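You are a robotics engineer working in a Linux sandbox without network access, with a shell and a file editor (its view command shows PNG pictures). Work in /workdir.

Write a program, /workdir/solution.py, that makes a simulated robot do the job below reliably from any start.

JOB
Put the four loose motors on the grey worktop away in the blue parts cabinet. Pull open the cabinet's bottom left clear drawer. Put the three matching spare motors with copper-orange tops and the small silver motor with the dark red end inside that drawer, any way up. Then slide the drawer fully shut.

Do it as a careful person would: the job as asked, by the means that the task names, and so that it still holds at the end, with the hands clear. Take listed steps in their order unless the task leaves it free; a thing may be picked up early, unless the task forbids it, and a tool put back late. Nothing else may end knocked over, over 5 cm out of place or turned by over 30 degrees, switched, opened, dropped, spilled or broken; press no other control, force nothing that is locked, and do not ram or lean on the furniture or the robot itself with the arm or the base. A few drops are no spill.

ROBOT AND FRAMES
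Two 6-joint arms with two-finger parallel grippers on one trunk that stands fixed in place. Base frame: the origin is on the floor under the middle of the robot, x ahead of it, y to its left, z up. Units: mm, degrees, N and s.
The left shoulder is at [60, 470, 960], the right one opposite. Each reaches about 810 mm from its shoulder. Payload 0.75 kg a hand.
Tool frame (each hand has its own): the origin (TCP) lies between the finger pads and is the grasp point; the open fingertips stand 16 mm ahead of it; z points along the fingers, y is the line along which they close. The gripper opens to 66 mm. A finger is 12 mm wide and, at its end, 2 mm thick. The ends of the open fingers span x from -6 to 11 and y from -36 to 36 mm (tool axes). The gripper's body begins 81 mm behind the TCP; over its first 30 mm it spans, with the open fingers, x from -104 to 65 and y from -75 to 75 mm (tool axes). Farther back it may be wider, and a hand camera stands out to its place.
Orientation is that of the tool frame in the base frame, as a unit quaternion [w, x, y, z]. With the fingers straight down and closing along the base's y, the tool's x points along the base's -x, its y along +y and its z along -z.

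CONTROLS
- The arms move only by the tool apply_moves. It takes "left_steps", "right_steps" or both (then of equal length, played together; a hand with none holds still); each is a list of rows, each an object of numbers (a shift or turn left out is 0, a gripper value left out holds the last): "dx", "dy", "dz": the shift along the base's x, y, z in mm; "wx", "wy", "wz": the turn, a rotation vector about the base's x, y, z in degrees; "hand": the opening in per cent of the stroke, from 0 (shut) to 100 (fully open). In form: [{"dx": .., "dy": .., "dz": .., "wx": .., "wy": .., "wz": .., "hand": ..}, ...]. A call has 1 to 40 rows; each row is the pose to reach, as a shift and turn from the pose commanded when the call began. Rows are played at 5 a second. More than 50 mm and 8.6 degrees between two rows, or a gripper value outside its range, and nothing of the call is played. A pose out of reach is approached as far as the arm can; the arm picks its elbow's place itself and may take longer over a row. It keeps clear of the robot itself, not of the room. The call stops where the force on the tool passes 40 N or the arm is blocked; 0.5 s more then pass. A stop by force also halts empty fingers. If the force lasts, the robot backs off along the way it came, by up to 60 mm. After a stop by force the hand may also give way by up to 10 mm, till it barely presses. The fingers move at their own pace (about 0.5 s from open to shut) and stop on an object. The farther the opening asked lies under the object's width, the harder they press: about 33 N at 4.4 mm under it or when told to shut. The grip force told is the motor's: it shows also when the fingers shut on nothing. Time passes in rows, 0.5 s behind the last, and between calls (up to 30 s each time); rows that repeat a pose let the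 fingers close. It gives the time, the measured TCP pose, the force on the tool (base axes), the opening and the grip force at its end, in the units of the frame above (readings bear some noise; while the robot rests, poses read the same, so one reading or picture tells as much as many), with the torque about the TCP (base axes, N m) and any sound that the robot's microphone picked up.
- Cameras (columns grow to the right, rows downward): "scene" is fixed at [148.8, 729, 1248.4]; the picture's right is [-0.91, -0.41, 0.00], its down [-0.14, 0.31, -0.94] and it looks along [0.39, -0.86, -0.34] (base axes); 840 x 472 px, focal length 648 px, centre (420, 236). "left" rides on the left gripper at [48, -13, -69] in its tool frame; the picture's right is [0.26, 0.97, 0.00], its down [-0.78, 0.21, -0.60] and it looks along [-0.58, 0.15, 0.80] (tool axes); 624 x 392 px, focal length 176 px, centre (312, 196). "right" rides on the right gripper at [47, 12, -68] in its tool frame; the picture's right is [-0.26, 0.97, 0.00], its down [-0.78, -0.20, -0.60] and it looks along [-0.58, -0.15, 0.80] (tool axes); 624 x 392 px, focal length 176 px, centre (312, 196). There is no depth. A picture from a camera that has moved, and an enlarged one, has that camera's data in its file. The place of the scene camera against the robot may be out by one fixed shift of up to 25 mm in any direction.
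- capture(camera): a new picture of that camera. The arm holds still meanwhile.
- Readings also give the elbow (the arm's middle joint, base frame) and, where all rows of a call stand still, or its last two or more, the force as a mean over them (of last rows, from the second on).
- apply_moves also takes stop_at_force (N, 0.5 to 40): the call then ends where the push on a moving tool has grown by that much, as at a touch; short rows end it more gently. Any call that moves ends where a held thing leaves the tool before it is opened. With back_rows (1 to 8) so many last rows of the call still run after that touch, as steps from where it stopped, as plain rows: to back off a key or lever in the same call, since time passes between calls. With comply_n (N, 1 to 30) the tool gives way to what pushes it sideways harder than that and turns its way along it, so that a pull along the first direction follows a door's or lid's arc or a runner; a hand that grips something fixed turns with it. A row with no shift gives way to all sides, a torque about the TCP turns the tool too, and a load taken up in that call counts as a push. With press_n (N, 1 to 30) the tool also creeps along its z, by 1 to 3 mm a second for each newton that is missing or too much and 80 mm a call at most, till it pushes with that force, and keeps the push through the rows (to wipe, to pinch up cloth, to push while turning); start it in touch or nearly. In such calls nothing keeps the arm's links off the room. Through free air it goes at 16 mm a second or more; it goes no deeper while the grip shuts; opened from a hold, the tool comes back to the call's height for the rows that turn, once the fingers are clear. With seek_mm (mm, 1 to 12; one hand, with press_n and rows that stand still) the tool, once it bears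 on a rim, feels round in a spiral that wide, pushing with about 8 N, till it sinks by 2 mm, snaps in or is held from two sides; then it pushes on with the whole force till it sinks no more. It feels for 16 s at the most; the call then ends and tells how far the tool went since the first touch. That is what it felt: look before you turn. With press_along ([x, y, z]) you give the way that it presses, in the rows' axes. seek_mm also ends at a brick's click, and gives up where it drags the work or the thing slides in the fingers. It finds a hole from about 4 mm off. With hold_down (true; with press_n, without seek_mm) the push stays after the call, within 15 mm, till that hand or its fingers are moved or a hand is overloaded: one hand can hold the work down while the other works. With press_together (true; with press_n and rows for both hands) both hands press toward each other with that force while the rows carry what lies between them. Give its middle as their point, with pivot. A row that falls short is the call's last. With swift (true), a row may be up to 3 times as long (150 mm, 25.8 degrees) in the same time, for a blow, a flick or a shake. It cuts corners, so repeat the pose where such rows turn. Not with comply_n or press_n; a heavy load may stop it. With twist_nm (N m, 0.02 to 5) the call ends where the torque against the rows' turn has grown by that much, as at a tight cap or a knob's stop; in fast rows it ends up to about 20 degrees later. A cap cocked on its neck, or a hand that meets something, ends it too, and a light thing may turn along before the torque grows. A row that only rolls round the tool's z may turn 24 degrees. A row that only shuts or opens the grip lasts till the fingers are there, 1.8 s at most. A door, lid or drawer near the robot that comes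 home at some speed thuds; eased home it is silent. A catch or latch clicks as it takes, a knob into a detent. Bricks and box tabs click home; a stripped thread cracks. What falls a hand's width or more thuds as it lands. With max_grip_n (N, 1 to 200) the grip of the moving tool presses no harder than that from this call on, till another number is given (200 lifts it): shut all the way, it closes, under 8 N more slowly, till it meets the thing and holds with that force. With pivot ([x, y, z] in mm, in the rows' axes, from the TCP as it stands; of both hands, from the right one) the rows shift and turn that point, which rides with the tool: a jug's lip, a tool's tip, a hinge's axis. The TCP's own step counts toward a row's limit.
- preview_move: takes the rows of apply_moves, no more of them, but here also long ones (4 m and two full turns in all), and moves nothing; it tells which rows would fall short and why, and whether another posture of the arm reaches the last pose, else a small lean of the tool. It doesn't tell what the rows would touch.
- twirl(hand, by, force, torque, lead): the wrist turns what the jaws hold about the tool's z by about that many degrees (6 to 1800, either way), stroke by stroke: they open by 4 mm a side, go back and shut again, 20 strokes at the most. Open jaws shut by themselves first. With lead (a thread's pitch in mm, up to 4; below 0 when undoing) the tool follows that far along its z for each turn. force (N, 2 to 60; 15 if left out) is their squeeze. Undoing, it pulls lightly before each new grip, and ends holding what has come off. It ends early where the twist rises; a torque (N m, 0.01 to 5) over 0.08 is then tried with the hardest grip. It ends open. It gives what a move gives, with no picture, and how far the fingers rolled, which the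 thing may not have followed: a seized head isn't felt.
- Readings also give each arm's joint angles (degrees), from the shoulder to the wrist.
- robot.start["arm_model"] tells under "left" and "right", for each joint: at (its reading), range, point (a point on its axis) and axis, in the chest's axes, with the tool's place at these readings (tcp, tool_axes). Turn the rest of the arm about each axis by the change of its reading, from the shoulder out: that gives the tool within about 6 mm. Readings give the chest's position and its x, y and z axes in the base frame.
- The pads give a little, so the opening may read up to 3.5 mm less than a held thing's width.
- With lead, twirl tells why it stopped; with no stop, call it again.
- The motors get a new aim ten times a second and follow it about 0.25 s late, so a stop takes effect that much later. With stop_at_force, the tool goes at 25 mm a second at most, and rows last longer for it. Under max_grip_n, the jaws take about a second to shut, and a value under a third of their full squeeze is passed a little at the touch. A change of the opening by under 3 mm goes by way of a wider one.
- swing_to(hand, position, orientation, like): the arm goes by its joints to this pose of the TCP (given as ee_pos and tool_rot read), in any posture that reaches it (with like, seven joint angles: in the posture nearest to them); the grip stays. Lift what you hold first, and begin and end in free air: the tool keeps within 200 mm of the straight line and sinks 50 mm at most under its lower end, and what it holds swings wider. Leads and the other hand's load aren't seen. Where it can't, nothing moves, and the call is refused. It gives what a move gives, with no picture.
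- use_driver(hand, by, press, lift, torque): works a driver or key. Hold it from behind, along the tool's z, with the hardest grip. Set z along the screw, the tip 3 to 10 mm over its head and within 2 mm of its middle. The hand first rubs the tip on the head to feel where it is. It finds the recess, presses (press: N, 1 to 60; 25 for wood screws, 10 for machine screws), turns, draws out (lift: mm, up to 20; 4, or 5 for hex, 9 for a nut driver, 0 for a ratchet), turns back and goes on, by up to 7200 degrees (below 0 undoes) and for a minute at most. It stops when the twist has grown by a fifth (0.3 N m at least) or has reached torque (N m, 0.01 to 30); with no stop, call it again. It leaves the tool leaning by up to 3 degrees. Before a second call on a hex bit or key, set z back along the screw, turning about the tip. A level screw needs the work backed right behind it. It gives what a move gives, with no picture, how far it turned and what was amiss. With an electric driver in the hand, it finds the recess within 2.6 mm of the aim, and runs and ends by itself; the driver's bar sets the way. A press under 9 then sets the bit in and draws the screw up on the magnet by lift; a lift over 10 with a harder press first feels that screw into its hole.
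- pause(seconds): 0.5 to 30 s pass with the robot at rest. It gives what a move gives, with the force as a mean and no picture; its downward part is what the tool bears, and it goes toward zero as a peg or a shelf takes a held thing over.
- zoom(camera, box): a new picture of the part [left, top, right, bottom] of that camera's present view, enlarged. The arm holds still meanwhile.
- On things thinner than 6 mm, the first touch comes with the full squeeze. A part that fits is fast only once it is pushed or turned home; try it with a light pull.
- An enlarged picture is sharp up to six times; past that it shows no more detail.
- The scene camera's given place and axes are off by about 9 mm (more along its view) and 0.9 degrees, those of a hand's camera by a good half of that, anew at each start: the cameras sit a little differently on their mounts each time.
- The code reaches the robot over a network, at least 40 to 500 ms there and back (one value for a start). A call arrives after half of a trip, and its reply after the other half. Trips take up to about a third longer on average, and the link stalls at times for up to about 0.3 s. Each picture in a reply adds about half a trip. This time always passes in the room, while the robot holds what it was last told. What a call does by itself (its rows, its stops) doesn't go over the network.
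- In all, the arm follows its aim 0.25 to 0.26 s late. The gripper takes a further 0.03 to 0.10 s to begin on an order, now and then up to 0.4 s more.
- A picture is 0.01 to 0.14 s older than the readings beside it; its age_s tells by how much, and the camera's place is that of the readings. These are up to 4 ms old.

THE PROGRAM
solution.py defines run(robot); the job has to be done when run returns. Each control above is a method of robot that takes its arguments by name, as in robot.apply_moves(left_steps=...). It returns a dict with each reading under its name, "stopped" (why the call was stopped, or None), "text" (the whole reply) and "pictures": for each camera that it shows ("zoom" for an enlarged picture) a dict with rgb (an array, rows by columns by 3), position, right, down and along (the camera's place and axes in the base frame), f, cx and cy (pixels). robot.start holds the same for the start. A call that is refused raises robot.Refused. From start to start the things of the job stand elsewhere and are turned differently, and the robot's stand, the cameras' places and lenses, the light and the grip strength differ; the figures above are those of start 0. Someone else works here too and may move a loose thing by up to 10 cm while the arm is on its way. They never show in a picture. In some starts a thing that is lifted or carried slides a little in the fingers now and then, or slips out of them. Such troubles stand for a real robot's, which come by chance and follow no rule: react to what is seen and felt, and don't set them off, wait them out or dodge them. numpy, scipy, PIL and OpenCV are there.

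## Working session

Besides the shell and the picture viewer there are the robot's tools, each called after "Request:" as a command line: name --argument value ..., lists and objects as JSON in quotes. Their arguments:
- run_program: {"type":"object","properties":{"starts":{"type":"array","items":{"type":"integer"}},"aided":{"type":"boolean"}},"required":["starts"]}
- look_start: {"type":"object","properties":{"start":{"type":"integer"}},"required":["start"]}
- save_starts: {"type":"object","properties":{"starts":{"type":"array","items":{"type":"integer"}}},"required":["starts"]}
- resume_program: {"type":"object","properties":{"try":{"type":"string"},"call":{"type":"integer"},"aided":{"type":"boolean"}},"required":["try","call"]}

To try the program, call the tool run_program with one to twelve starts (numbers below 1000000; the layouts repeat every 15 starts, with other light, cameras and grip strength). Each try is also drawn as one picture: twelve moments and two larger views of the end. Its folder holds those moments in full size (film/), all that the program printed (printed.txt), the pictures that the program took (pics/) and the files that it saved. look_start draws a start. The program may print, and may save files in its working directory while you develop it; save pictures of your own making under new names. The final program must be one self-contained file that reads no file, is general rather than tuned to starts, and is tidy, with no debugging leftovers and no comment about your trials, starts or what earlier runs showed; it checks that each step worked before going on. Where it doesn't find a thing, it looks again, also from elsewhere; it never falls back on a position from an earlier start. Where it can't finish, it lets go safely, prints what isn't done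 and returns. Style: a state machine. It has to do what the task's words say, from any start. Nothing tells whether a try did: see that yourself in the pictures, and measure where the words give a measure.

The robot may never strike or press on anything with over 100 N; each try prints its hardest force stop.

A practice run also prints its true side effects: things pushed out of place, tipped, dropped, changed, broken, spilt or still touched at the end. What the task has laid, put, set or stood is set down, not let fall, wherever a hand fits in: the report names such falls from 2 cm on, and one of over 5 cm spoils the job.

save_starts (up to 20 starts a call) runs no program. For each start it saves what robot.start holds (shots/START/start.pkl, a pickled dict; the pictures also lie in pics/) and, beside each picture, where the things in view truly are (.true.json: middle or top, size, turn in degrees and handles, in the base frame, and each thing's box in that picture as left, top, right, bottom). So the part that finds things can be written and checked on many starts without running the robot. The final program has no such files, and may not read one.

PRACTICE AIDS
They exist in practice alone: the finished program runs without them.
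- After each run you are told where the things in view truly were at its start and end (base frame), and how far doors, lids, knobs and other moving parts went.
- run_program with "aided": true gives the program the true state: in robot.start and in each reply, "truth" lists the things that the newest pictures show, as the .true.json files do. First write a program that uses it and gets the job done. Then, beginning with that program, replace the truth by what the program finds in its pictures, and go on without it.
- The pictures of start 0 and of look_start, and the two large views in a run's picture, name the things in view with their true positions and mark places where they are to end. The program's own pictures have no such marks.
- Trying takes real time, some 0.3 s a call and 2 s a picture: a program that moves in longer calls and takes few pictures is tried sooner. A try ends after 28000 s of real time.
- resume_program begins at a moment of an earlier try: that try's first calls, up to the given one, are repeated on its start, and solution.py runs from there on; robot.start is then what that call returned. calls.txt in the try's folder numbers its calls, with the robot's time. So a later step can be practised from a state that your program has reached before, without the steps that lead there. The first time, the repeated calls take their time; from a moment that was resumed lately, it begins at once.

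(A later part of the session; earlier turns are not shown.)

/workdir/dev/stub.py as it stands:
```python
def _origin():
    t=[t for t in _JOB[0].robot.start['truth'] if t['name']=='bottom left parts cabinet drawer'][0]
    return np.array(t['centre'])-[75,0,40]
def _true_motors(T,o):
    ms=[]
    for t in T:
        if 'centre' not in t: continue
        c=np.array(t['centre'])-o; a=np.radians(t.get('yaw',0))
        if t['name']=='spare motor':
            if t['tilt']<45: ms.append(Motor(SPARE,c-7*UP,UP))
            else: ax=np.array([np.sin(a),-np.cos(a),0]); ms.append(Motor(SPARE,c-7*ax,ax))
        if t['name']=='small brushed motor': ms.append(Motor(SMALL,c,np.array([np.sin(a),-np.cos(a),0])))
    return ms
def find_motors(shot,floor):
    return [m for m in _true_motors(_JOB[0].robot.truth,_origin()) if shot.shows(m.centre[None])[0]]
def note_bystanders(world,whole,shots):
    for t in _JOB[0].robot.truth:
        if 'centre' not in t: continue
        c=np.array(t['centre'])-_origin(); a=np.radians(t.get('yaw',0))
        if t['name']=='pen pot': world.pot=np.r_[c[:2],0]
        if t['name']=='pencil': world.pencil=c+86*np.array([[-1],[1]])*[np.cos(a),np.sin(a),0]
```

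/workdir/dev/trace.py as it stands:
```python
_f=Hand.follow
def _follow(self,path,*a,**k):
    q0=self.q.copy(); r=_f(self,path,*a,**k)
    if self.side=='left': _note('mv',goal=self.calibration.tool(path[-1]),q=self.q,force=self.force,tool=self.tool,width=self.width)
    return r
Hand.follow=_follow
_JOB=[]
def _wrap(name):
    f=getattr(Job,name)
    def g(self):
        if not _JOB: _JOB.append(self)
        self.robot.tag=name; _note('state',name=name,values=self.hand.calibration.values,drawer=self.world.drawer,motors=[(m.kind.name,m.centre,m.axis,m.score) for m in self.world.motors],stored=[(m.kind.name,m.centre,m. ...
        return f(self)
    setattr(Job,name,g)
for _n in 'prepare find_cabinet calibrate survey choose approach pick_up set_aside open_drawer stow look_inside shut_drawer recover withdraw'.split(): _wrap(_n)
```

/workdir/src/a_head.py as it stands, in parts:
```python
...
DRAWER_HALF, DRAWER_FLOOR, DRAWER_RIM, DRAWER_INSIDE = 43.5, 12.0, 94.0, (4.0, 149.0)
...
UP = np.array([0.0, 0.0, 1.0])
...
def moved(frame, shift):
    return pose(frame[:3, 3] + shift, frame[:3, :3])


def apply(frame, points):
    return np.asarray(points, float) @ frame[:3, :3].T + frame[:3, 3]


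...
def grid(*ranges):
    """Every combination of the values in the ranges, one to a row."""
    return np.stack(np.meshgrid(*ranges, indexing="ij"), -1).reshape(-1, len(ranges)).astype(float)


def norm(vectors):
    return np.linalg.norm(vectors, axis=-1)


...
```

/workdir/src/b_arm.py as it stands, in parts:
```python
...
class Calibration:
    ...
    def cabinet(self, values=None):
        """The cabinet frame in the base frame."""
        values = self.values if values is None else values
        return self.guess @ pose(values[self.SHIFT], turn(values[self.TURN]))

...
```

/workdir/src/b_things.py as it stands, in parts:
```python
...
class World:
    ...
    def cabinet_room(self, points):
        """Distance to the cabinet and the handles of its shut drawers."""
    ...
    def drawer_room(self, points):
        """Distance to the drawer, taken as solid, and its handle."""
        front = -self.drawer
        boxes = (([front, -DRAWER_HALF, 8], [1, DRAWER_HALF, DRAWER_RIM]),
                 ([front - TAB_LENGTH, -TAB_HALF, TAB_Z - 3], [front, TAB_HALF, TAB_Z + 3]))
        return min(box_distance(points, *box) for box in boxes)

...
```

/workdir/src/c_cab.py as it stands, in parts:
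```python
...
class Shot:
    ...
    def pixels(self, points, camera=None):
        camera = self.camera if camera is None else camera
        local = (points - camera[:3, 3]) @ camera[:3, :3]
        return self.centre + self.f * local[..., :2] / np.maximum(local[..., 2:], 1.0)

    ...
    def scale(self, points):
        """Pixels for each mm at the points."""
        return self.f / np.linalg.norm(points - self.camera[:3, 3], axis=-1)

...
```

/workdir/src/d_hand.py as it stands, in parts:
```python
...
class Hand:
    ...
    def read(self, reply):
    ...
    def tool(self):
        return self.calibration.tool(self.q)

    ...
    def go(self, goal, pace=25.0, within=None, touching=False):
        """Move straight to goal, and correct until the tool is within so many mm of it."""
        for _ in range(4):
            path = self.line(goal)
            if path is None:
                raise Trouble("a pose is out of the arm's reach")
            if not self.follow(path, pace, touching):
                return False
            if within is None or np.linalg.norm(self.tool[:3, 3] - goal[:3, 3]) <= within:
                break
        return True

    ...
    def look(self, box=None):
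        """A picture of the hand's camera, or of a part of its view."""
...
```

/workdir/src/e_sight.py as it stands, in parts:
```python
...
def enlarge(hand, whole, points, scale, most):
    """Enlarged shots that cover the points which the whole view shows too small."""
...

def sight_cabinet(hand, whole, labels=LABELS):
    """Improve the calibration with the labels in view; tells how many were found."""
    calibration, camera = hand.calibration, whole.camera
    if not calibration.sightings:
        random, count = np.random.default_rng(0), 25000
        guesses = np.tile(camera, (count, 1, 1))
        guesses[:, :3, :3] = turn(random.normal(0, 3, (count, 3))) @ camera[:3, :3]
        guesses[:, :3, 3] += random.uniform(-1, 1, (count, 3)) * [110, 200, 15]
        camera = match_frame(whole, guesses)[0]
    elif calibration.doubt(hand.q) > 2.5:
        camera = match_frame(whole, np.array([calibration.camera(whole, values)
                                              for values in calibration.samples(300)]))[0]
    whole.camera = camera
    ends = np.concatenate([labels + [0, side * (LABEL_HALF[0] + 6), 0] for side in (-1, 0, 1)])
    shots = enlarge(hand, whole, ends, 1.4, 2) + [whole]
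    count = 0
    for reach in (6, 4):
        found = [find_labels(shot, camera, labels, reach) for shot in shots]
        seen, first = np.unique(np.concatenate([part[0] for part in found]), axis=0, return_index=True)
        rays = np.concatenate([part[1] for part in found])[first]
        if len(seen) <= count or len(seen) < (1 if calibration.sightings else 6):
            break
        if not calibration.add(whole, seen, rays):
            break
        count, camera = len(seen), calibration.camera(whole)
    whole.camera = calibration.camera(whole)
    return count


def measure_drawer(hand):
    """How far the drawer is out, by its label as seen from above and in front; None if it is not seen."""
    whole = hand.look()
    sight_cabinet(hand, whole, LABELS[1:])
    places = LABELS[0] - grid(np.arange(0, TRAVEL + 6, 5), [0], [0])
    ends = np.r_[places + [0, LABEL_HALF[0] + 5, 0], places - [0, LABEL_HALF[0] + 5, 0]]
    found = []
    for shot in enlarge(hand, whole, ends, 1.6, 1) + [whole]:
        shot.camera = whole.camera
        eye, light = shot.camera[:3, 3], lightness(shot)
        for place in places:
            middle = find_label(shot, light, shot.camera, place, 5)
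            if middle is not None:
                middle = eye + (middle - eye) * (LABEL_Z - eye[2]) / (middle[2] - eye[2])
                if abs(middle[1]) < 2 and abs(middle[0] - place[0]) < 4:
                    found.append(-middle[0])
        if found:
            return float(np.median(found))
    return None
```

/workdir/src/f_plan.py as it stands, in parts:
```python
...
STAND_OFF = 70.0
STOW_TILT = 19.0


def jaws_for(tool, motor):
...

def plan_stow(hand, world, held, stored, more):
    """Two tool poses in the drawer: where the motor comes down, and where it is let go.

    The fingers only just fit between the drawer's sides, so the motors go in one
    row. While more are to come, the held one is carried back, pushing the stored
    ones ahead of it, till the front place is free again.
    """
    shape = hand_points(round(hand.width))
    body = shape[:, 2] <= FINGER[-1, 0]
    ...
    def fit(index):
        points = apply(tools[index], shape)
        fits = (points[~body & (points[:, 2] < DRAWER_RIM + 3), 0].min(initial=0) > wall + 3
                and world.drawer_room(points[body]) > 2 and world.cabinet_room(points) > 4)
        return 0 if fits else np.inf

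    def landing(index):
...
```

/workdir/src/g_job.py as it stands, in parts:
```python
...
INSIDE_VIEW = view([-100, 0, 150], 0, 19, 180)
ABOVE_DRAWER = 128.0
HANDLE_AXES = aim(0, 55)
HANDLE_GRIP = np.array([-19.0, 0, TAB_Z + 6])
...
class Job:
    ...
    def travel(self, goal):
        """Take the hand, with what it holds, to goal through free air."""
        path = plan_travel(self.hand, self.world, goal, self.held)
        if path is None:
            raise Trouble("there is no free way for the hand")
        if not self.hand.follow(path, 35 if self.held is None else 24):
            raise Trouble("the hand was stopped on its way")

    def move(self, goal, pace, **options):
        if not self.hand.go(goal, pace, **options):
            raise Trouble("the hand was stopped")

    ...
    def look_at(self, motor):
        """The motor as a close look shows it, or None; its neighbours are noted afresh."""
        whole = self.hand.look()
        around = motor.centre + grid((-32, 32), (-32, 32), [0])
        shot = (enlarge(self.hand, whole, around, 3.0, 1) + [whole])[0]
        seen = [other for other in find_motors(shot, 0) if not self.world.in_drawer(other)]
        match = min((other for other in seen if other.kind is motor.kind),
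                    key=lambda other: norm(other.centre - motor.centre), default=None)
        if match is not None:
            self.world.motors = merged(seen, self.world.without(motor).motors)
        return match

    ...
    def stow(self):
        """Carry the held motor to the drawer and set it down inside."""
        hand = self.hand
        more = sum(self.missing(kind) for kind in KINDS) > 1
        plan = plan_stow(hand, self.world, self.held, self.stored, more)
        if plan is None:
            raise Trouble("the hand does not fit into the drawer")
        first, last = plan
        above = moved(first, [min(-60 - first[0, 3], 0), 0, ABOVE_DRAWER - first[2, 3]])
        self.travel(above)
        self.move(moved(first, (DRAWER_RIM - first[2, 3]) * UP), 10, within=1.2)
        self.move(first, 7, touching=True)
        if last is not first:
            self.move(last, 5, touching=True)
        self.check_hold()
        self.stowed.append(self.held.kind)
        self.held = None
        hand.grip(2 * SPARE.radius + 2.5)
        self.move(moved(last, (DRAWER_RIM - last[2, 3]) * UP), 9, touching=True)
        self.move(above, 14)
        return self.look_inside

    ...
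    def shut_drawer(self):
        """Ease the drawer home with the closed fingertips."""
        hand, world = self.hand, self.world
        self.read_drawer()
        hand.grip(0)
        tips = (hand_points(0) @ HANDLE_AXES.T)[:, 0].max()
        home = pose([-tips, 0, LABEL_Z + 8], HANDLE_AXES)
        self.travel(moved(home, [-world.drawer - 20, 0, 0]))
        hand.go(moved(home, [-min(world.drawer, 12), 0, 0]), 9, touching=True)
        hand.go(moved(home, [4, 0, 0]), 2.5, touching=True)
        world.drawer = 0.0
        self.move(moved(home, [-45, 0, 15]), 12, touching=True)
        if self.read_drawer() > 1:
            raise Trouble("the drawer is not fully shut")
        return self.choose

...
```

View /workdir/dev/m.png

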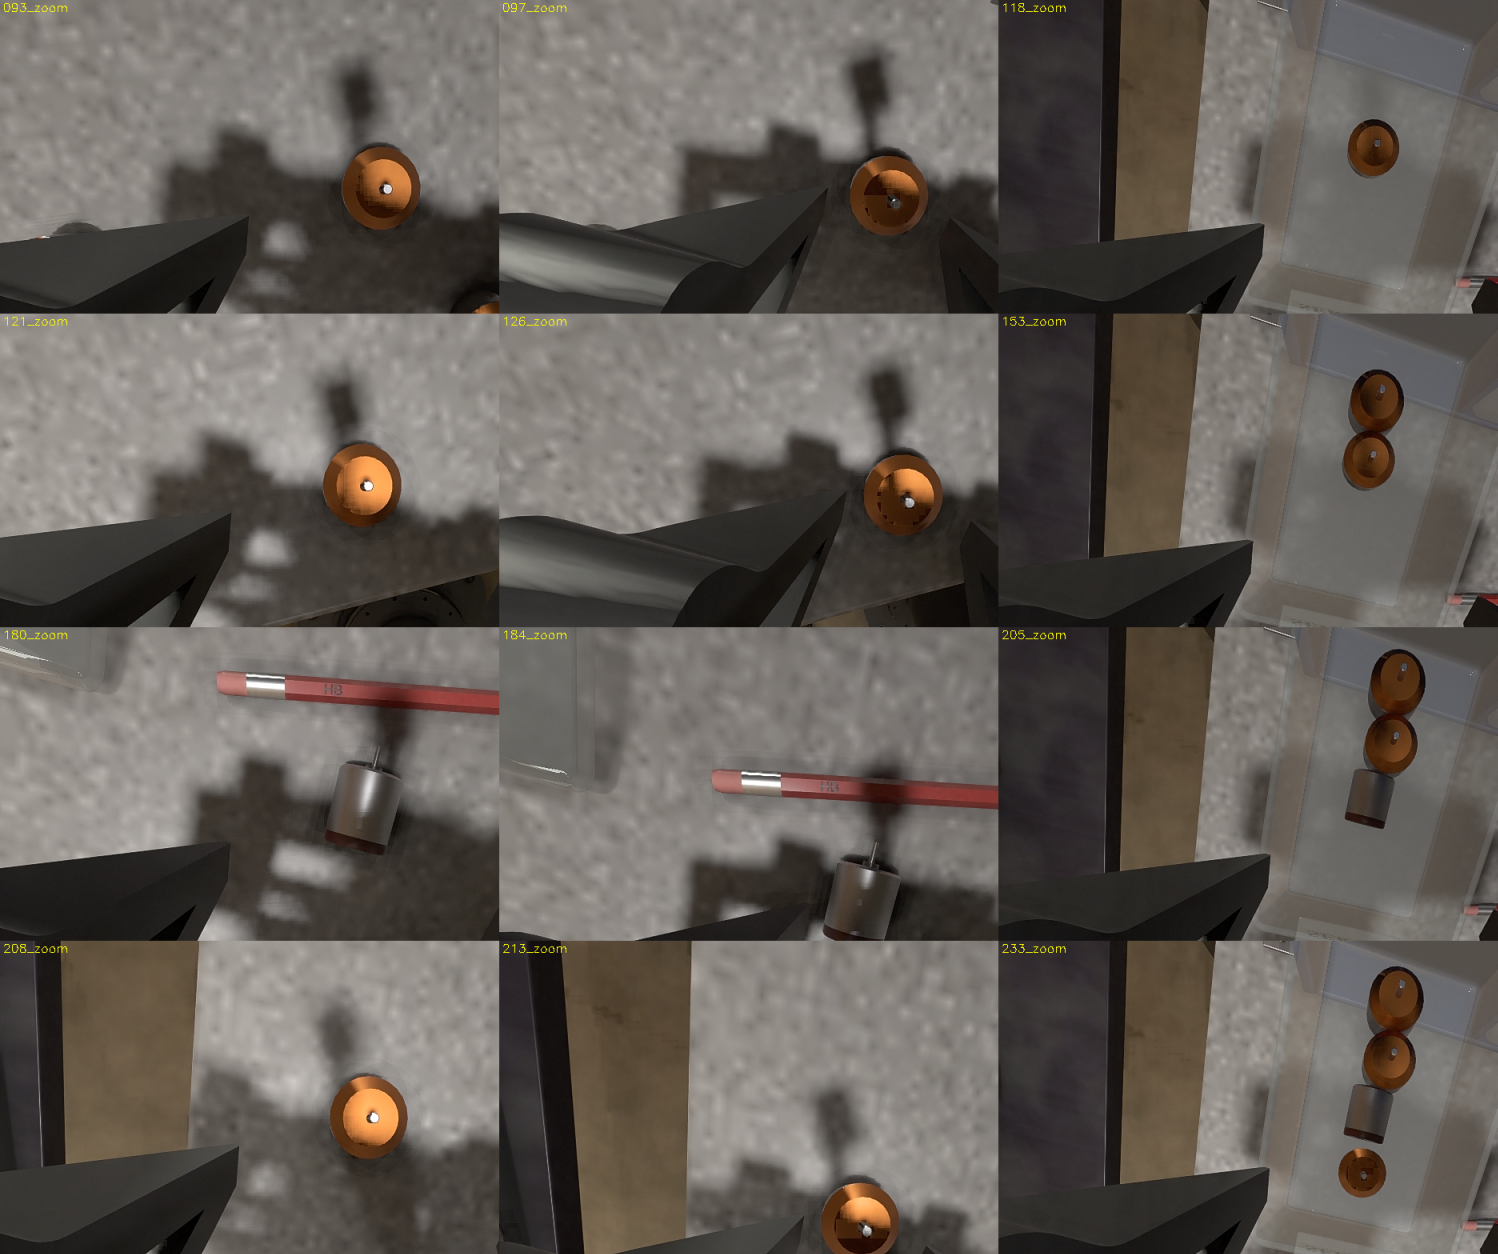

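```bash
cd /workdir; python3 - <<'E'
def sub(f,a,b):
    s=open(f).read(); assert s.count(a)==1,(f,a,s.count(a)); open(f,'w').write(s.replace(a,b))
sub('src/d_hand.py','''        """Move straight to goal, and correct until the tool is within so many mm of it."""''','''        """Move straight to goal, and correct until the tool is within so many mm of it along each axis."""''')
sub('src/d_hand.py','''np.linalg.norm(self.tool[:3, 3] - goal[:3, 3]) <= within:''','''(np.abs(self.tool[:3, 3] - goal[:3, 3]) <= within).all():''')
sub('src/f_plan.py','''STOW_TILT = 19.0
''','''STOW_TILT = 19.0
ABOVE_DRAWER = 128.0
''')
sub('src/f_plan.py','''def plan_stow(hand''','''def over(tool, height):
    """The pose at this height on the way up out of the drawer, which leads away from the cabinet."""
    part = (height - tool[2, 3]) / (ABOVE_DRAWER - tool[2, 3])
    return moved(tool, [part * min(-72 - tool[0, 3], 0), 0, height - tool[2, 3]])


def plan_stow(hand''')
sub('src/f_plan.py','''        points = apply(tools[index], shape)
        fits = (points[~body & (points[:, 2] < DRAWER_RIM + 3), 0].min(initial=0) > wall + 3
                and world.drawer_room(points[body]) > 2 and world.cabinet_room(points) > 4)
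        return 0 if fits else np.inf
''','''        for height in np.linspace(tools[index, 2, 3], ABOVE_DRAWER, 8):
            points = apply(over(tools[index], height), shape)
            if (points[~body & (points[:, 2] < DRAWER_RIM + 3), 0].min(initial=0) < wall + 3
                    or world.drawer_room(points[body]) < 2 or world.cabinet_room(points) < 6):
                return np.inf
        return 0
''')
sub('src/g_job.py','''ABOVE_DRAWER = 128.0
''','')
sub('src/g_job.py','''        above = moved(first, [min(-60 - first[0, 3], 0), 0, ABOVE_DRAWER - first[2, 3]])
        self.travel(above)
        self.move(moved(first, (DRAWER_RIM - first[2, 3]) * UP), 10, within=1.2)
''','''        self.travel(over(first, ABOVE_DRAWER))
        self.move(over(first, DRAWER_RIM), 10, within=(3, 0.8, 8))
''')
sub('src/g_job.py','''        self.move(moved(last, (DRAWER_RIM - last[2, 3]) * UP), 9, touching=True)
        self.move(above, 14)
''','''        self.move(over(last, ABOVE_DRAWER), 10, touching=True)
''')
sub('src/g_job.py','''        hand.go(moved(home, [4, 0, 0]), 2.5, touching=True)
''','''        for beyond in np.arange(3, 14, 2.5):
            goal = moved(home, [beyond, 0, 0])
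            if not hand.go(goal, 2.5, touching=True) or goal[0, 3] - hand.tool[0, 3] > 3:
                break
''')
sub('src/g_job.py','''        whole = self.hand.look()
        around = motor.centre + grid((-32, 32), (-32, 32), [0])
        shot = (enlarge(self.hand, whole, around, 3.0, 1) + [whole])[0]
''','''        shot = close_up(self.hand, motor.centre, 55)
''')
sub('src/g_job.py','''        whole = hand.look()
        floor = grid(np.linspace(*DRAWER_INSIDE, 5) - self.world.drawer, (-30, 30), [25])
        shot = (enlarge(hand, whole, floor, 1.8, 1) + [whole])[0]
''','''        shot = close_up(hand, np.array([np.mean(DRAWER_INSIDE) - self.world.drawer - 5, 0, 25]), 92)
''')
sub('src/e_sight.py','''def sight_cabinet(''','''def close_up(hand, point, radius):
    """A shot that is enlarged to show so many mm round a point."""
    whole = hand.look()
    size = np.array(whole.open.shape[::-1], float)
    half = size / 2 * np.clip(2 * radius * whole.scale(point) / size[1], 1 / 6, 1)
    middle = np.clip(whole.pixels(point), half, size - half)
    return hand.look(np.r_[middle - half, middle + half])


def sight_cabinet(''')
E
python3 dev/build.py dev/trace.py dev/stub.py dev/wrap.py; cat dev/tplan.py; time python3 dev/tplan.py 2>&1 | cut -c1-200 | head -30
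```

```text
exec(open('/workdir/dev/lib.py').read())
import time
class Fake: pass
def setup(k):
    r=Fake(); r.start=pickle.load(open(f'/workdir/shots/{k}/start.pkl','rb')); H=Hand(r,'left')
    T={}
    for f in glob.glob(f'/workdir/shots/{k}/pics/*.true.json'):
        for t in json.load(open(f))['things']: T[t['name'],tuple(t['centre'])]=t
    T=list(T.values()); o=np.array([t for t in T if t['name']=='bottom left parts cabinet drawer'][0]['centre'])-[75,0,40]
    H.calibration.values[21:24]=o-[650,200,780]
    ms=[];W=World()
    for t in T:
        c=np.array(t['centre'])-o; a=np.radians(t.get('yaw',0))
        if t['name']=='spare motor': ms.append(Motor(SPARE,np.r_[c[:2],12],UP))
        if t['name']=='small brushed motor': ms.append(Motor(SMALL,c,np.array([np.sin(a),-np.cos(a),0])))
        if t['name']=='pen pot': W.pot=np.r_[c[:2],0]
        if t['name']=='pencil': W.pencil=c+86*np.array([[-1],[1]])*[np.cos(a),np.sin(a),0]
    W.motors=tuple(ms); return H,W
def desc(g): z=g[:3,2]; return 'h%.0f t%.0f f%d'%(np.degrees(np.arctan2(z[1],z[0])),np.degrees(np.arccos(-z[2])),g[2,0]>0)
if __name__=='__main__':
  for k in range(15):
    H,W=setup(k); near=H.calibration.joints(pose([-80,0,130],aim(0,19,180))); t0=time.time(); s='%d '%k
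    for m in W.motors:
        g,c=plan_grasp(H,replace(W,drawer=125,motors=(m,)),m,near); way=W.in_drawer_way(m)
        if way or c>6:
            g0,c0=plan_grasp(H,W,m,near); s+='| %s %s open %.1f shut %.1f %s '%(m.kind.name[:5],m.centre[:2],c,c0,desc(g0) if g0 is not None else '')
        else: s+='| %.1f %s '%(c,desc(g))
    print(s,'%.1fs'%(time.time()-t0))
    if k in(0,1,2,8):
        st=[]; H.width=27.5; W.drawer=124.5
        for n in range(4):
            m=Motor(SPARE,np.array([0,0,12.]),UP) if n<3 else Motor(SMALL,np.array([0,0,12.]),np.array([-1.,0,0])); ax=aim(0,19,180); held=m.seen_from(np.linalg.inv(pose(m.centre-ax@PAD,ax)))
            t0=time.time(); a,b=plan_stow(H,W,held,st,n<3); mm=held.seen_from(b)
            print('    ',a[:3,3],desc(a),'->',b[:3,3],desc(b),'fall %.0f q3 %.0f %.0f  %.1fs'%(mm.points()[:,2].min()-12,H.calibration.joints(a)[2],H.calibration.joints(b)[2],time.time()-t0))
            st=[Motor(SPARE,np.array([mm.centre[0]+28*i,0,24.]),UP) for i in range(n+1)]
0 | 0.5 h12 t19 f1 | 0.3 h-28 t19 f1 | 0.4 h-12 t22 f1 | small [ -76. -189.] open 10.2 shut 11.6 h-55 t29 f1  0.6s
     [-48.   -0.   43.1] h0 t25 f1 -> [-48.   -0.   43.1] h0 t25 f1 fall 9 q3 72 72  0.1s
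     [-80.   -0.   38.2] h-0 t13 f1 -> [-48.   -0.   43.1] h0 t25 f1 fall 9 q3 69 72  0.2s
     [-80.   -0.   38.2] h-0 t13 f1 -> [-52.   -0.   39.7] h0 t22 f1 fall 6 q3 69 70  0.2s
     [-88.  -0.  41.] h-0 t1 f1 -> [-88.  -0.  41.] h-0 t1 f1 fall 3 q3 57 57  0.1s
1 | 1.0 h-12 t19 f1 | 0.5 h-12 t19 f1 | 0.4 h-12 t19 f1 | 4.7 h-18 t34 f1  0.2s
     [-48.   -0.   46.4] h0 t28 f1 -> [-48.   -0.   46.4] h0 t28 f1 fall 12 q3 43 43  0.0s
     [-78.   -0.   37.3] h-0 t16 f1 -> [-48.   -0.   46.4] h0 t28 f1 fall 12 q3 37 43  0.7s
     [-78.   -0.   37.3] h-0 t16 f1 -> [-54.   -0.   46.4] h0 t28 f1 fall 12 q3 37 46  0.7s
     [-78.   -0.   52.2] h-0 t16 f1 -> [-78.   -0.   52.2] h-0 t16 f1 fall 18 q3 36 36  1.2s
2 | 0.8 h4 t19 f1 | 0.5 h-4 t19 f1 | 0.6 h-12 t19 f1 | 5.7 h6 t19 f1  0.2s
     [-48.   -0.   43.1] h0 t25 f1 -> [-48.   -0.   43.1] h0 t25 f1 fall 9 q3 45 45  0.0s
     [-78.   -0.   46.3] h-0 t16 f1 -> [-48.   -0.   43.1] h0 t25 f1 fall 9 q3 45 45  0.3s
     [-78.   -0.   46.3] h-0 t16 f1 -> [-54.   -0.   43.1] h0 t25 f1 fall 9 q3 45 48  0.3s
     [-80.   -0.   53.1] h-0 t13 f1 -> [-80.   -0.   53.1] h-0 t13 f1 fall 18 q3 40 40  1.7s
3 | 0.6 h-20 t19 f1 | 0.3 h-28 t19 f1 | 0.5 h20 t19 f1 | 0.6 h26 t19 f1  0.2s
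4 | 0.9 h-4 t16 f1 | 0.3 h-28 t19 f1 | spare [-116.   14.] open inf shut 0.3 h-4 t19 f1 | 1.2 h52 t20 f1  1.9s
5 | 0.7 h-20 t16 f1 | 0.3 h-20 t19 f1 | 0.5 h20 t19 f1 | 0.9 h67 t19 f1  0.2s
6 | 0.7 h-4 t19 f1 | 0.4 h-20 t19 f1 | 0.3 h-12 t19 f1 | 0.3 h-12 t19 f1  0.2s
7 | 0.6 h-28 t19 f1 | 0.4 h-36 t19 f1 | 0.3 h-20 t19 f1 | 0.4 h0 t19 f1  0.2s
8 | 0.6 h-4 t19 f1 | 0.4 h-28 t19 f1 | 0.4 h-20 t19 f1 | 2.8 h-86 t19 f1  0.2s
     [-48.   -0.   43.1] h0 t25 f1 -> [-48.   -0.   43.1] h0 t25 f1 fall 9 q3 64 64  0.1s
     [-80.   -0.   38.2] h-0 t13 f1 -> [-48.   -0.   43.1] h0 t25 f1 fall 9 q3 60 64  0.2s
     [-80.   -0.   38.2] h-0 t13 f1 -> [-52.   -0.   39.7] h0 t22 f1 fall 6 q3 60 62  0.2s
     [-88.  -0.  41.] h-0 t1 f1 -> [-88.  -0.  41.] h-0 t1 f1 fall 3 q3 43 43  0.6s
9 | 0.8 h-4 t16 f1 | 0.4 h-20 t19 f1 | spare [-148.   -7.] open 14.7 shut 0.4 h-4 t19 f1 | small [ -33. -122.] open 32.7 shut 24.1 h-29 t40 f1  3.9s
10 | 0.7 h-4 t19 f1 | 0.5 h-20 t19 f1 | 0.4 h-12 t19 f1 | 0.3 h0 t19 f1  0.2s
11 | 0.8 h-12 t16 f1 | 0.4 h-20 t19 f1 | 0.4 h4 t19 f1 | 0.5 h19 t20 f1  0.2s
12 | 0.4 h-28 t19 f1 | 0.3 h-28 t19 f1 | 0.3 h-4 t19 f1 | 0.3 h0 t19 f1  0.2s
13 | 0.6 h-4 t19 f1 | 0.5 h-28 t19 f1 | 0.4 h-20 t19 f1 | 0.3 h0 t19 f1  0.2s
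real	0m16.187s
user	0m16.135s
sys	0m0.194s
```

Request:
run_program --starts '[9,1,0,10]' --aided true

```text
start 9: the program ran to its end; ended at 816 s after 609 calls; force stops 5, the hardest at 45 N; side effects: none; picture: runs/010_start9/film.png
truly, at the start (base frame, mm): bottom left parts cabinet drawer middle [715.0, 206.0, 820.0], slid to 0.0 (shut 0.0, open 125.0); spare motor middle [364.0, 254.0, 799.0], turned -25.0 degrees; spare motor middle [405.0, 106.0, 799.0], turned 22.0 degrees; spare motor middle [492.0, 199.0, 799.0], turned 177.0 degrees; small brushed motor middle [607.0, 84.0, 792.0], turned 40.0 degrees; pen pot middle [420.0, -120.0, 829.0], turned -90.0 degrees; kitchen scale tare button middle [268.0, 414.0, 769.0], slid to -0.0 (shut 0.0, open 2.0); kitchen scale middle [350.0, 475.0, 759.0], turned -86.0 degrees; pencil middle [550.0, 100.0, 784.0], turned -78.0 degrees; top left parts cabinet drawer middle [715.0, 206.0, 1015.0], slid to 0.0 (shut 0.0, open 125.0); top right parts cabinet drawer middle [715.0, -85.0, 1015.0], slid to 0.0 (shut 0.0, open 125.0); top third parts cabinet drawer middle [715.0, 12.0, 1015.0], slid to 0.0 (shut 0.0, open 125.0); top second parts cabinet drawer middle [715.0, 109.0, 1015.0], slid to 0.0 (shut 0.0, open 125.0); middle left parts cabinet drawer middle [715.0, 206.0, 917.0], slid to 0.0 (shut 0.0, open 125.0)
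truly, at the end (base frame, mm): bottom left parts cabinet drawer middle [714.0, 206.0, 820.0], slid to 0.8 (shut 0.0, open 125.0); spare motor middle [712.0, 205.0, 812.0], turned -21.0 degrees; bottom left parts cabinet drawer inside top [716.0, 206.0, 792.0], turned -90.0 degrees; spare motor middle [681.0, 205.0, 812.0], turned 135.0 degrees; pencil middle [550.0, 100.0, 784.0], turned -78.0 degrees; top left parts cabinet drawer middle [715.0, 206.0, 1015.0], slid to 0.0 (shut 0.0, open 125.0); top second parts cabinet drawer middle [715.0, 109.0, 1015.0], slid to 0.0 (shut 0.0, open 125.0); middle left parts cabinet drawer middle [715.0, 206.0, 917.0], slid to 0.0 (shut 0.0, open 125.0); middle second parts cabinet drawer middle [715.0, 109.0, 917.0], slid to 0.0 (shut 0.0, open 125.0); pen pot middle [420.0, -120.0, 829.0], turned -90.0 degrees; top third parts cabinet drawer middle [715.0, 12.0, 1015.0], slid to 0.0 (shut 0.0, open 125.0); middle third parts cabinet drawer middle [715.0, 12.0, 917.0], slid to 0.0 (shut 0.0, open 125.0); small servo middle [697.0, 107.0, 806.0], turned -80.0 degrees; bottom second parts cabinet drawer middle [715.0, 109.0, 820.0], slid to -0.0 (shut 0.0, open 125.0); top drawer middle [511.0, 60.0, 668.0], slid to 0.0 (shut 0.0, open 365.0); kitchen scale middle [350.0, 475.0, 759.0], turned -86.0 degrees
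truly, parts that move: bottom left parts cabinet drawer slides from 0 (shut) to 125 (open) mm: 0 at the start, 0 to 124.8 on the way, 0.8 at the end; kitchen scale tare button slides from 0 (shut) to 2 (open) mm: -0 at the start, -0 to -0 on the way, -0 at the end; top left parts cabinet drawer slides from 0 (shut) to 125 (open) mm: 0 at the start, 0 to 0 on the way, 0 at the end; top right parts cabinet drawer slides from 0 (shut) to 125 (open) mm: 0 at the start, 0 to 0 on the way, 0 at the end; top third parts cabinet drawer slides from 0 (shut) to 125 (open) mm: 0 at the start, 0 to 0 on the way, 0 at the end; top second parts cabinet drawer slides from 0 (shut) to 125 (open) mm: 0 at the start, 0 to 0 on the way, 0 at the end; middle left parts cabinet drawer slides from 0 (shut) to 125 (open) mm: 0 at the start, 0 to 0 on the way, 0 at the end; middle second parts cabinet drawer slides from 0 (shut) to 125 (open) mm: 0 at the start, 0 to 0 on the way, 0 at the end
Trouble: the motor slipped out of the fingers
Trouble: the hand was stopped on its way
Trouble: the motor slipped out of the fingers
Trouble: the motor slipped out of the fingers
Trouble: the motor slipped out of the fingers
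Trouble: the drawer is not fully shut
Trouble: the drawer is not fully shut
Trouble: the drawer is not fully shut
Trouble: the drawer is not fully shut
Trouble: the drawer is not fully shut
Trouble: the drawer is not fully shut
Done: four motors in the drawer, the drawer shut.

start 1: the program ran to its end; ended at 652 s after 364 calls; force stops 1, the hardest at 40 N; side effects: none; picture: runs/010_start1/film.png
truly, at the start (base frame, mm): bottom left parts cabinet drawer middle [765.0, 155.0, 820.0], slid to 0.0 (shut 0.0, open 125.0); spare motor middle [393.0, 158.0, 799.0], turned 116.0 degrees; spare motor middle [414.0, -3.0, 799.0], turned -68.0 degrees; spare motor middle [466.0, 24.0, 799.0], turned 107.0 degrees; small brushed motor middle [501.0, -35.0, 792.0], turned -90.0 degrees; pen pot middle [470.0, -170.0, 829.0], turned -90.0 degrees; kitchen scale tare button middle [318.0, 364.0, 769.0], slid to -0.0 (shut 0.0, open 2.0); pencil middle [548.0, -60.0, 784.0], turned -78.0 degrees; kitchen scale middle [400.0, 425.0, 759.0], turned -86.0 degrees
truly, at the end (base frame, mm): bottom left parts cabinet drawer middle [640.0, 155.0, 820.0], slid to 124.8 (shut 0.0, open 125.0); spare motor middle [415.0, 153.0, 799.0], turned 122.0 degrees; bottom left parts cabinet drawer inside top [642.0, 155.0, 792.0], turned -90.0 degrees; spare motor middle [646.0, 156.0, 812.0], turned -49.0 degrees; spare motor middle [674.0, 155.0, 812.0], turned 123.0 degrees; small brushed motor middle [501.0, -35.0, 792.0], turned -90.0 degrees; pencil middle [548.0, -60.0, 784.0], turned -78.0 degrees; top left parts cabinet drawer middle [765.0, 155.0, 1015.0], slid to 0.0 (shut 0.0, open 125.0); top second parts cabinet drawer middle [765.0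, 58.0, 1015.0], slid to 0.0 (shut 0.0, open 125.0); middle left parts cabinet drawer middle [765.0, 155.0, 917.0], slid to 0.0 (shut 0.0, open 125.0); pen pot middle [470.0, -170.0, 829.0], turned -90.0 degrees; middle second parts cabinet drawer middle [765.0, 58.0, 917.0], slid to 0.0 (shut 0.0, open 125.0); top third parts cabinet drawer middle [765.0, -39.0, 1015.0], slid to 0.0 (shut 0.0, open 125.0); kitchen scale tare button middle [318.0, 364.0, 769.0], slid to -0.0 (shut 0.0, open 2.0); middle third parts cabinet drawer middle [765.0, -39.0, 917.0], slid to 0.0 (shut 0.0, open 125.0); bottom second parts cabinet drawer middle [765.0, 58.0, 820.0], slid to 0.0 (shut 0.0, open 125.0)
truly, parts that move: bottom left parts cabinet drawer slides from 0 (shut) to 125 (open) mm: 0 at the start, 0 to 124.8 on the way, 124.8 at the end; kitchen scale tare button slides from 0 (shut) to 2 (open) mm: -0 at the start, -0 to -0 on the way, -0 at the end; top left parts cabinet drawer slides from 0 (shut) to 125 (open) mm: 0 at the start, 0 to 0 on the way, 0 at the end; top second parts cabinet drawer slides from 0 (shut) to 125 (open) mm: 0 at the start, 0 to 0 on the way, 0 at the end; middle left parts cabinet drawer slides from 0 (shut) to 125 (open) mm: 0 at the start, 0 to 0 on the way, 0 at the end; middle second parts cabinet drawer slides from 0 (shut) to 125 (open) mm: 0 at the start, 0 to 0 on the way, 0 at the end; top third parts cabinet drawer slides from 0 (shut) to 125 (open) mm: 0 at the start, 0 to 0 on the way, 0 at the end; middle third parts cabinet drawer slides from 0 (shut) to 125 (open) mm: 0 at the start, 0 to 0 on the way, 0 at the end
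Trouble: the hand was stopped
Trouble: there is no free way for the hand
Trouble: there is no free way for the hand
Trouble: there is no free way for the hand
Trouble: there is no free way for the hand
Trouble: there is no free way for the hand
Trouble: there is no free way for the hand
Trouble: there is no free way for the hand
Trouble: there is no free way for the hand
Trouble: there is no free way for the hand
Trouble: there is no free way for the hand
Trouble: there is no free way for the hand
Trouble: there is no free way for the hand
Trouble: there is no free way for the hand
Trouble: there is no free way for the hand
Not done: 1 spare motor(s) not put in the drawer; 1 small motor(s) not put in the drawer; the drawer is not shut

start 0: the program ran to its end; ended at 669 s after 430 calls; force stops 1, the hardest at 40 N; side effects: none; picture: runs/010_start0/film.png
truly, at the start (base frame, mm): bottom left parts cabinet drawer middle [715.0, 205.0, 820.0], slid to 0.0 (shut 0.0, open 125.0); spare motor middle [487.0, 187.0, 799.0], turned -65.0 degrees; spare motor middle [472.0, 5.0, 799.0], turned -90.0 degrees; spare motor middle [548.0, 62.0, 799.0], turned 177.0 degrees; small brushed motor middle [564.0, 16.0, 792.0], turned 175.0 degrees; pen pot middle [420.0, -120.0, 829.0], turned -90.0 degrees; kitchen scale tare button middle [268.0, 414.0, 769.0], slid to -0.0 (shut 0.0, open 2.0); top left parts cabinet drawer middle [715.0, 205.0, 1015.0], slid to 0.0 (shut 0.0, open 125.0); kitchen scale middle [350.0, 475.0, 759.0], turned -86.0 degrees; top second parts cabinet drawer middle [715.0, 108.0, 1015.0], slid to 0.0 (shut 0.0, open 125.0); middle left parts cabinet drawer middle [715.0, 205.0, 917.0], slid to 0.0 (shut 0.0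, open 125.0); pencil middle [612.0, -10.0, 784.0], turned -78.0 degrees; middle second parts cabinet drawer middle [715.0, 108.0, 917.0], slid to 0.0 (shut 0.0, open 125.0); top third parts cabinet drawer middle [715.0, 11.0, 1015.0], slid to 0.0 (shut 0.0, open 125.0); top right parts cabinet drawer middle [715.0, -86.0, 1015.0], slid to 0.0 (shut 0.0, open 125.0)
truly, at the end (base frame, mm): bottom left parts cabinet drawer middle [590.0, 205.0, 820.0], slid to 124.8 (shut 0.0, open 125.0); spare motor middle [620.0, 206.0, 812.0], turned -73.0 degrees; bottom left parts cabinet drawer inside top [592.0, 205.0, 792.0], turned -90.0 degrees; spare motor middle [647.0, 204.0, 812.0], turned -74.0 degrees; spare motor middle [593.0, 205.0, 812.0], turned -164.0 degrees; small brushed motor middle [540.0, -76.0, 791.0], turned 176.0 degrees; top left parts cabinet drawer middle [715.0, 205.0, 1015.0], slid to 0.0 (shut 0.0, open 125.0); top second parts cabinet drawer middle [715.0, 108.0, 1015.0], slid to 0.0 (shut 0.0, open 125.0); middle left parts cabinet drawer middle [715.0, 205.0, 917.0], slid to 0.0 (shut 0.0, open 125.0); middle second parts cabinet drawer middle [715.0, 108.0, 917.0], slid to 0.0 (shut 0.0, open 125.0); pen pot middle [420.0, -120.0, 829.0], turned -90.0 degrees; top third parts cabinet drawer middle [715.0, 11.0, 1015.0], slid to 0.0 (shut 0.0, open 125.0); pencil middle [612.0, -10.0, 784.0], turned -78.0 degrees; kitchen scale tare button middle [268.0, 414.0, 769.0], slid to -0.0 (shut 0.0, open 2.0); middle third parts cabinet drawer middle [715.0, 11.0, 917.0], slid to 0.0 (shut 0.0, open 125.0); small servo middle [697.0, 106.0, 806.0], turned -80.0 degrees
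truly, parts that move: bottom left parts cabinet drawer slides from 0 (shut) to 125 (open) mm: 0 at the start, 0 to 124.8 on the way, 124.8 at the end; kitchen scale tare button slides from 0 (shut) to 2 (open) mm: -0 at the start, -0 to -0 on the way, -0 at the end; top left parts cabinet drawer slides from 0 (shut) to 125 (open) mm: 0 at the start, 0 to 0 on the way, 0 at the end; top second parts cabinet drawer slides from 0 (shut) to 125 (open) mm: 0 at the start, 0 to 0 on the way, 0 at the end; middle left parts cabinet drawer slides from 0 (shut) to 125 (open) mm: 0 at the start, 0 to 0 on the way, 0 at the end; middle second parts cabinet drawer slides from 0 (shut) to 125 (open) mm: 0 at the start, 0 to 0 on the way, 0 at the end; top third parts cabinet drawer slides from 0 (shut) to 125 (open) mm: 0 at the start, 0 to 0 on the way, 0 at the end; top right parts cabinet drawer slides from 0 (shut) to 125 (open) mm: 0 at the start, 0 to 0 on the way, 0 at the end
Trouble: the hand was stopped on its way
Trouble: no motor can be reached
Trouble: no motor can be reached
Trouble: no motor can be reached
Trouble: no motor can be reached
Trouble: no motor can be reached
Trouble: no motor can be reached
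Trouble: no motor can be reached
Trouble: no motor can be reached
Trouble: no motor can be reached
Trouble: no motor can be reached
Trouble: no motor can be reached
Trouble: no motor can be reached
Trouble: no motor can be reached
Trouble: no motor can be reached
Not done: 1 small motor(s) not put in the drawer; the drawer is not shut

start 10: the program ran to its end; ended at 226 s after 263 calls; force stops 0; side effects: none; picture: runs/010_start10/film.png
truly, at the start (base frame, mm): bottom left parts cabinet drawer middle [715.0, 205.0, 820.0], slid to 0.0 (shut 0.0, open 125.0); spare motor middle [394.0, 239.0, 799.0], turned -47.0 degrees; spare motor middle [388.0, 119.0, 799.0], turned -60.0 degrees; spare motor middle [467.0, 154.0, 799.0], turned -65.0 degrees; small brushed motor middle [504.0, 97.0, 792.0], turned -90.0 degrees; pen pot middle [420.0, -120.0, 829.0], turned -90.0 degrees; pencil middle [550.0, 72.0, 784.0], turned -78.0 degrees; kitchen scale tare button middle [268.0, 414.0, 769.0], slid to -0.0 (shut 0.0, open 2.0); top third parts cabinet drawer middle [715.0, 11.0, 1015.0], slid to 0.0 (shut 0.0, open 125.0); top right parts cabinet drawer middle [715.0, -86.0, 1015.0], slid to 0.0 (shut 0.0, open 125.0); top second parts cabinet drawer middle [715.0, 108.0, 1015.0], slid to 0.0 (shut 0.0, open 125.0); middle third parts cabinet drawer middle [715.0, 11.0, 917.0], slid to 0.0 (shut 0.0, open 125.0); top drawer middle [511.0, 60.0, 668.0], slid to 0.0 (shut 0.0, open 365.0)
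truly, at the end (base frame, mm): bottom left parts cabinet drawer middle [590.0, 205.0, 820.0], slid to 124.8 (shut 0.0, open 125.0); spare motor middle [394.0, 239.0, 799.0], turned -47.0 degrees; bottom left parts cabinet drawer inside top [592.0, 205.0, 792.0], turned -90.0 degrees; spare motor middle [388.0, 119.0, 799.0], turned -60.0 degrees; spare motor middle [467.0, 154.0, 799.0], turned -65.0 degrees; small brushed motor middle [504.0, 97.0, 792.0], turned -90.0 degrees; pencil middle [550.0, 72.0, 784.0], turned -78.0 degrees; top left parts cabinet drawer middle [715.0, 205.0, 1015.0], slid to 0.0 (shut 0.0, open 125.0); top second parts cabinet drawer middle [715.0, 108.0, 1015.0], slid to 0.0 (shut 0.0, open 125.0); middle left parts cabinet drawer middle [715.0, 205.0, 917.0], slid to 0.0 (shut 0.0, open 125.0); middle second parts cabinet drawer middle [715.0, 108.0, 917.0], slid to 0.0 (shut 0.0, open 125.0); pen pot middle [420.0, -120.0, 829.0], turned -90.0 degrees; top third parts cabinet drawer middle [715.0, 11.0, 1015.0], slid to 0.0 (shut 0.0, open 125.0); middle third parts cabinet drawer middle [715.0, 11.0, 917.0], slid to 0.0 (shut 0.0, open 125.0); small servo middle [697.0, 106.0, 806.0], turned -80.0 degrees; bottom second parts cabinet drawer middle [715.0, 108.0, 820.0], slid to 0.0 (shut 0.0, open 125.0)
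truly, parts that move: bottom left parts cabinet drawer slides from 0 (shut) to 125 (open) mm: 0 at the start, 0 to 124.8 on the way, 124.8 at the end; kitchen scale tare button slides from 0 (shut) to 2 (open) mm: -0 at the start, -0 to -0 on the way, -0 at the end; top third parts cabinet drawer slides from 0 (shut) to 125 (open) mm: 0 at the start, 0 to 0 on the way, 0 at the end; top right parts cabinet drawer slides from 0 (shut) to 125 (open) mm: 0 at the start, 0 to 0 on the way, 0 at the end; top second parts cabinet drawer slides from 0 (shut) to 125 (open) mm: 0 at the start, 0 to 0 on the way, 0 at the end; middle third parts cabinet drawer slides from 0 (shut) to 125 (open) mm: 0 at the start, 0 to 0 on the way, 0 at the end; top drawer slides from 0 (shut) to 365 (open) mm: 0 at the start, 0 to 0 on the way, 0 at the end; top left parts cabinet drawer slides from 0 (shut) to 125 (open) mm: 0 at the start, 0 to 0 on the way, 0 at the end
Trouble: the drawer's label is not to be seen
Trouble: the drawer's label is not to be seen
Trouble: the drawer's label is not to be seen
Trouble: the drawer's label is not to be seen
Trouble: the drawer's label is not to be seen
Trouble: the drawer's label is not to be seen
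Trouble: the drawer's label is not to be seen
Trouble: the drawer's label is not to be seen
Trouble: the drawer's label is not to be seen
Trouble: the drawer's label is not to be seen
Trouble: the drawer's label is not to be seen
Trouble: the drawer's label is not to be seen
Trouble: the drawer's label is not to be seen
Trouble: the drawer's label is not to be seen
Trouble: the drawer's label is not to be seen
Not done: 3 spare motor(s) not put in the drawer; 1 small motor(s) not put in the drawer; the drawer is not shut
```

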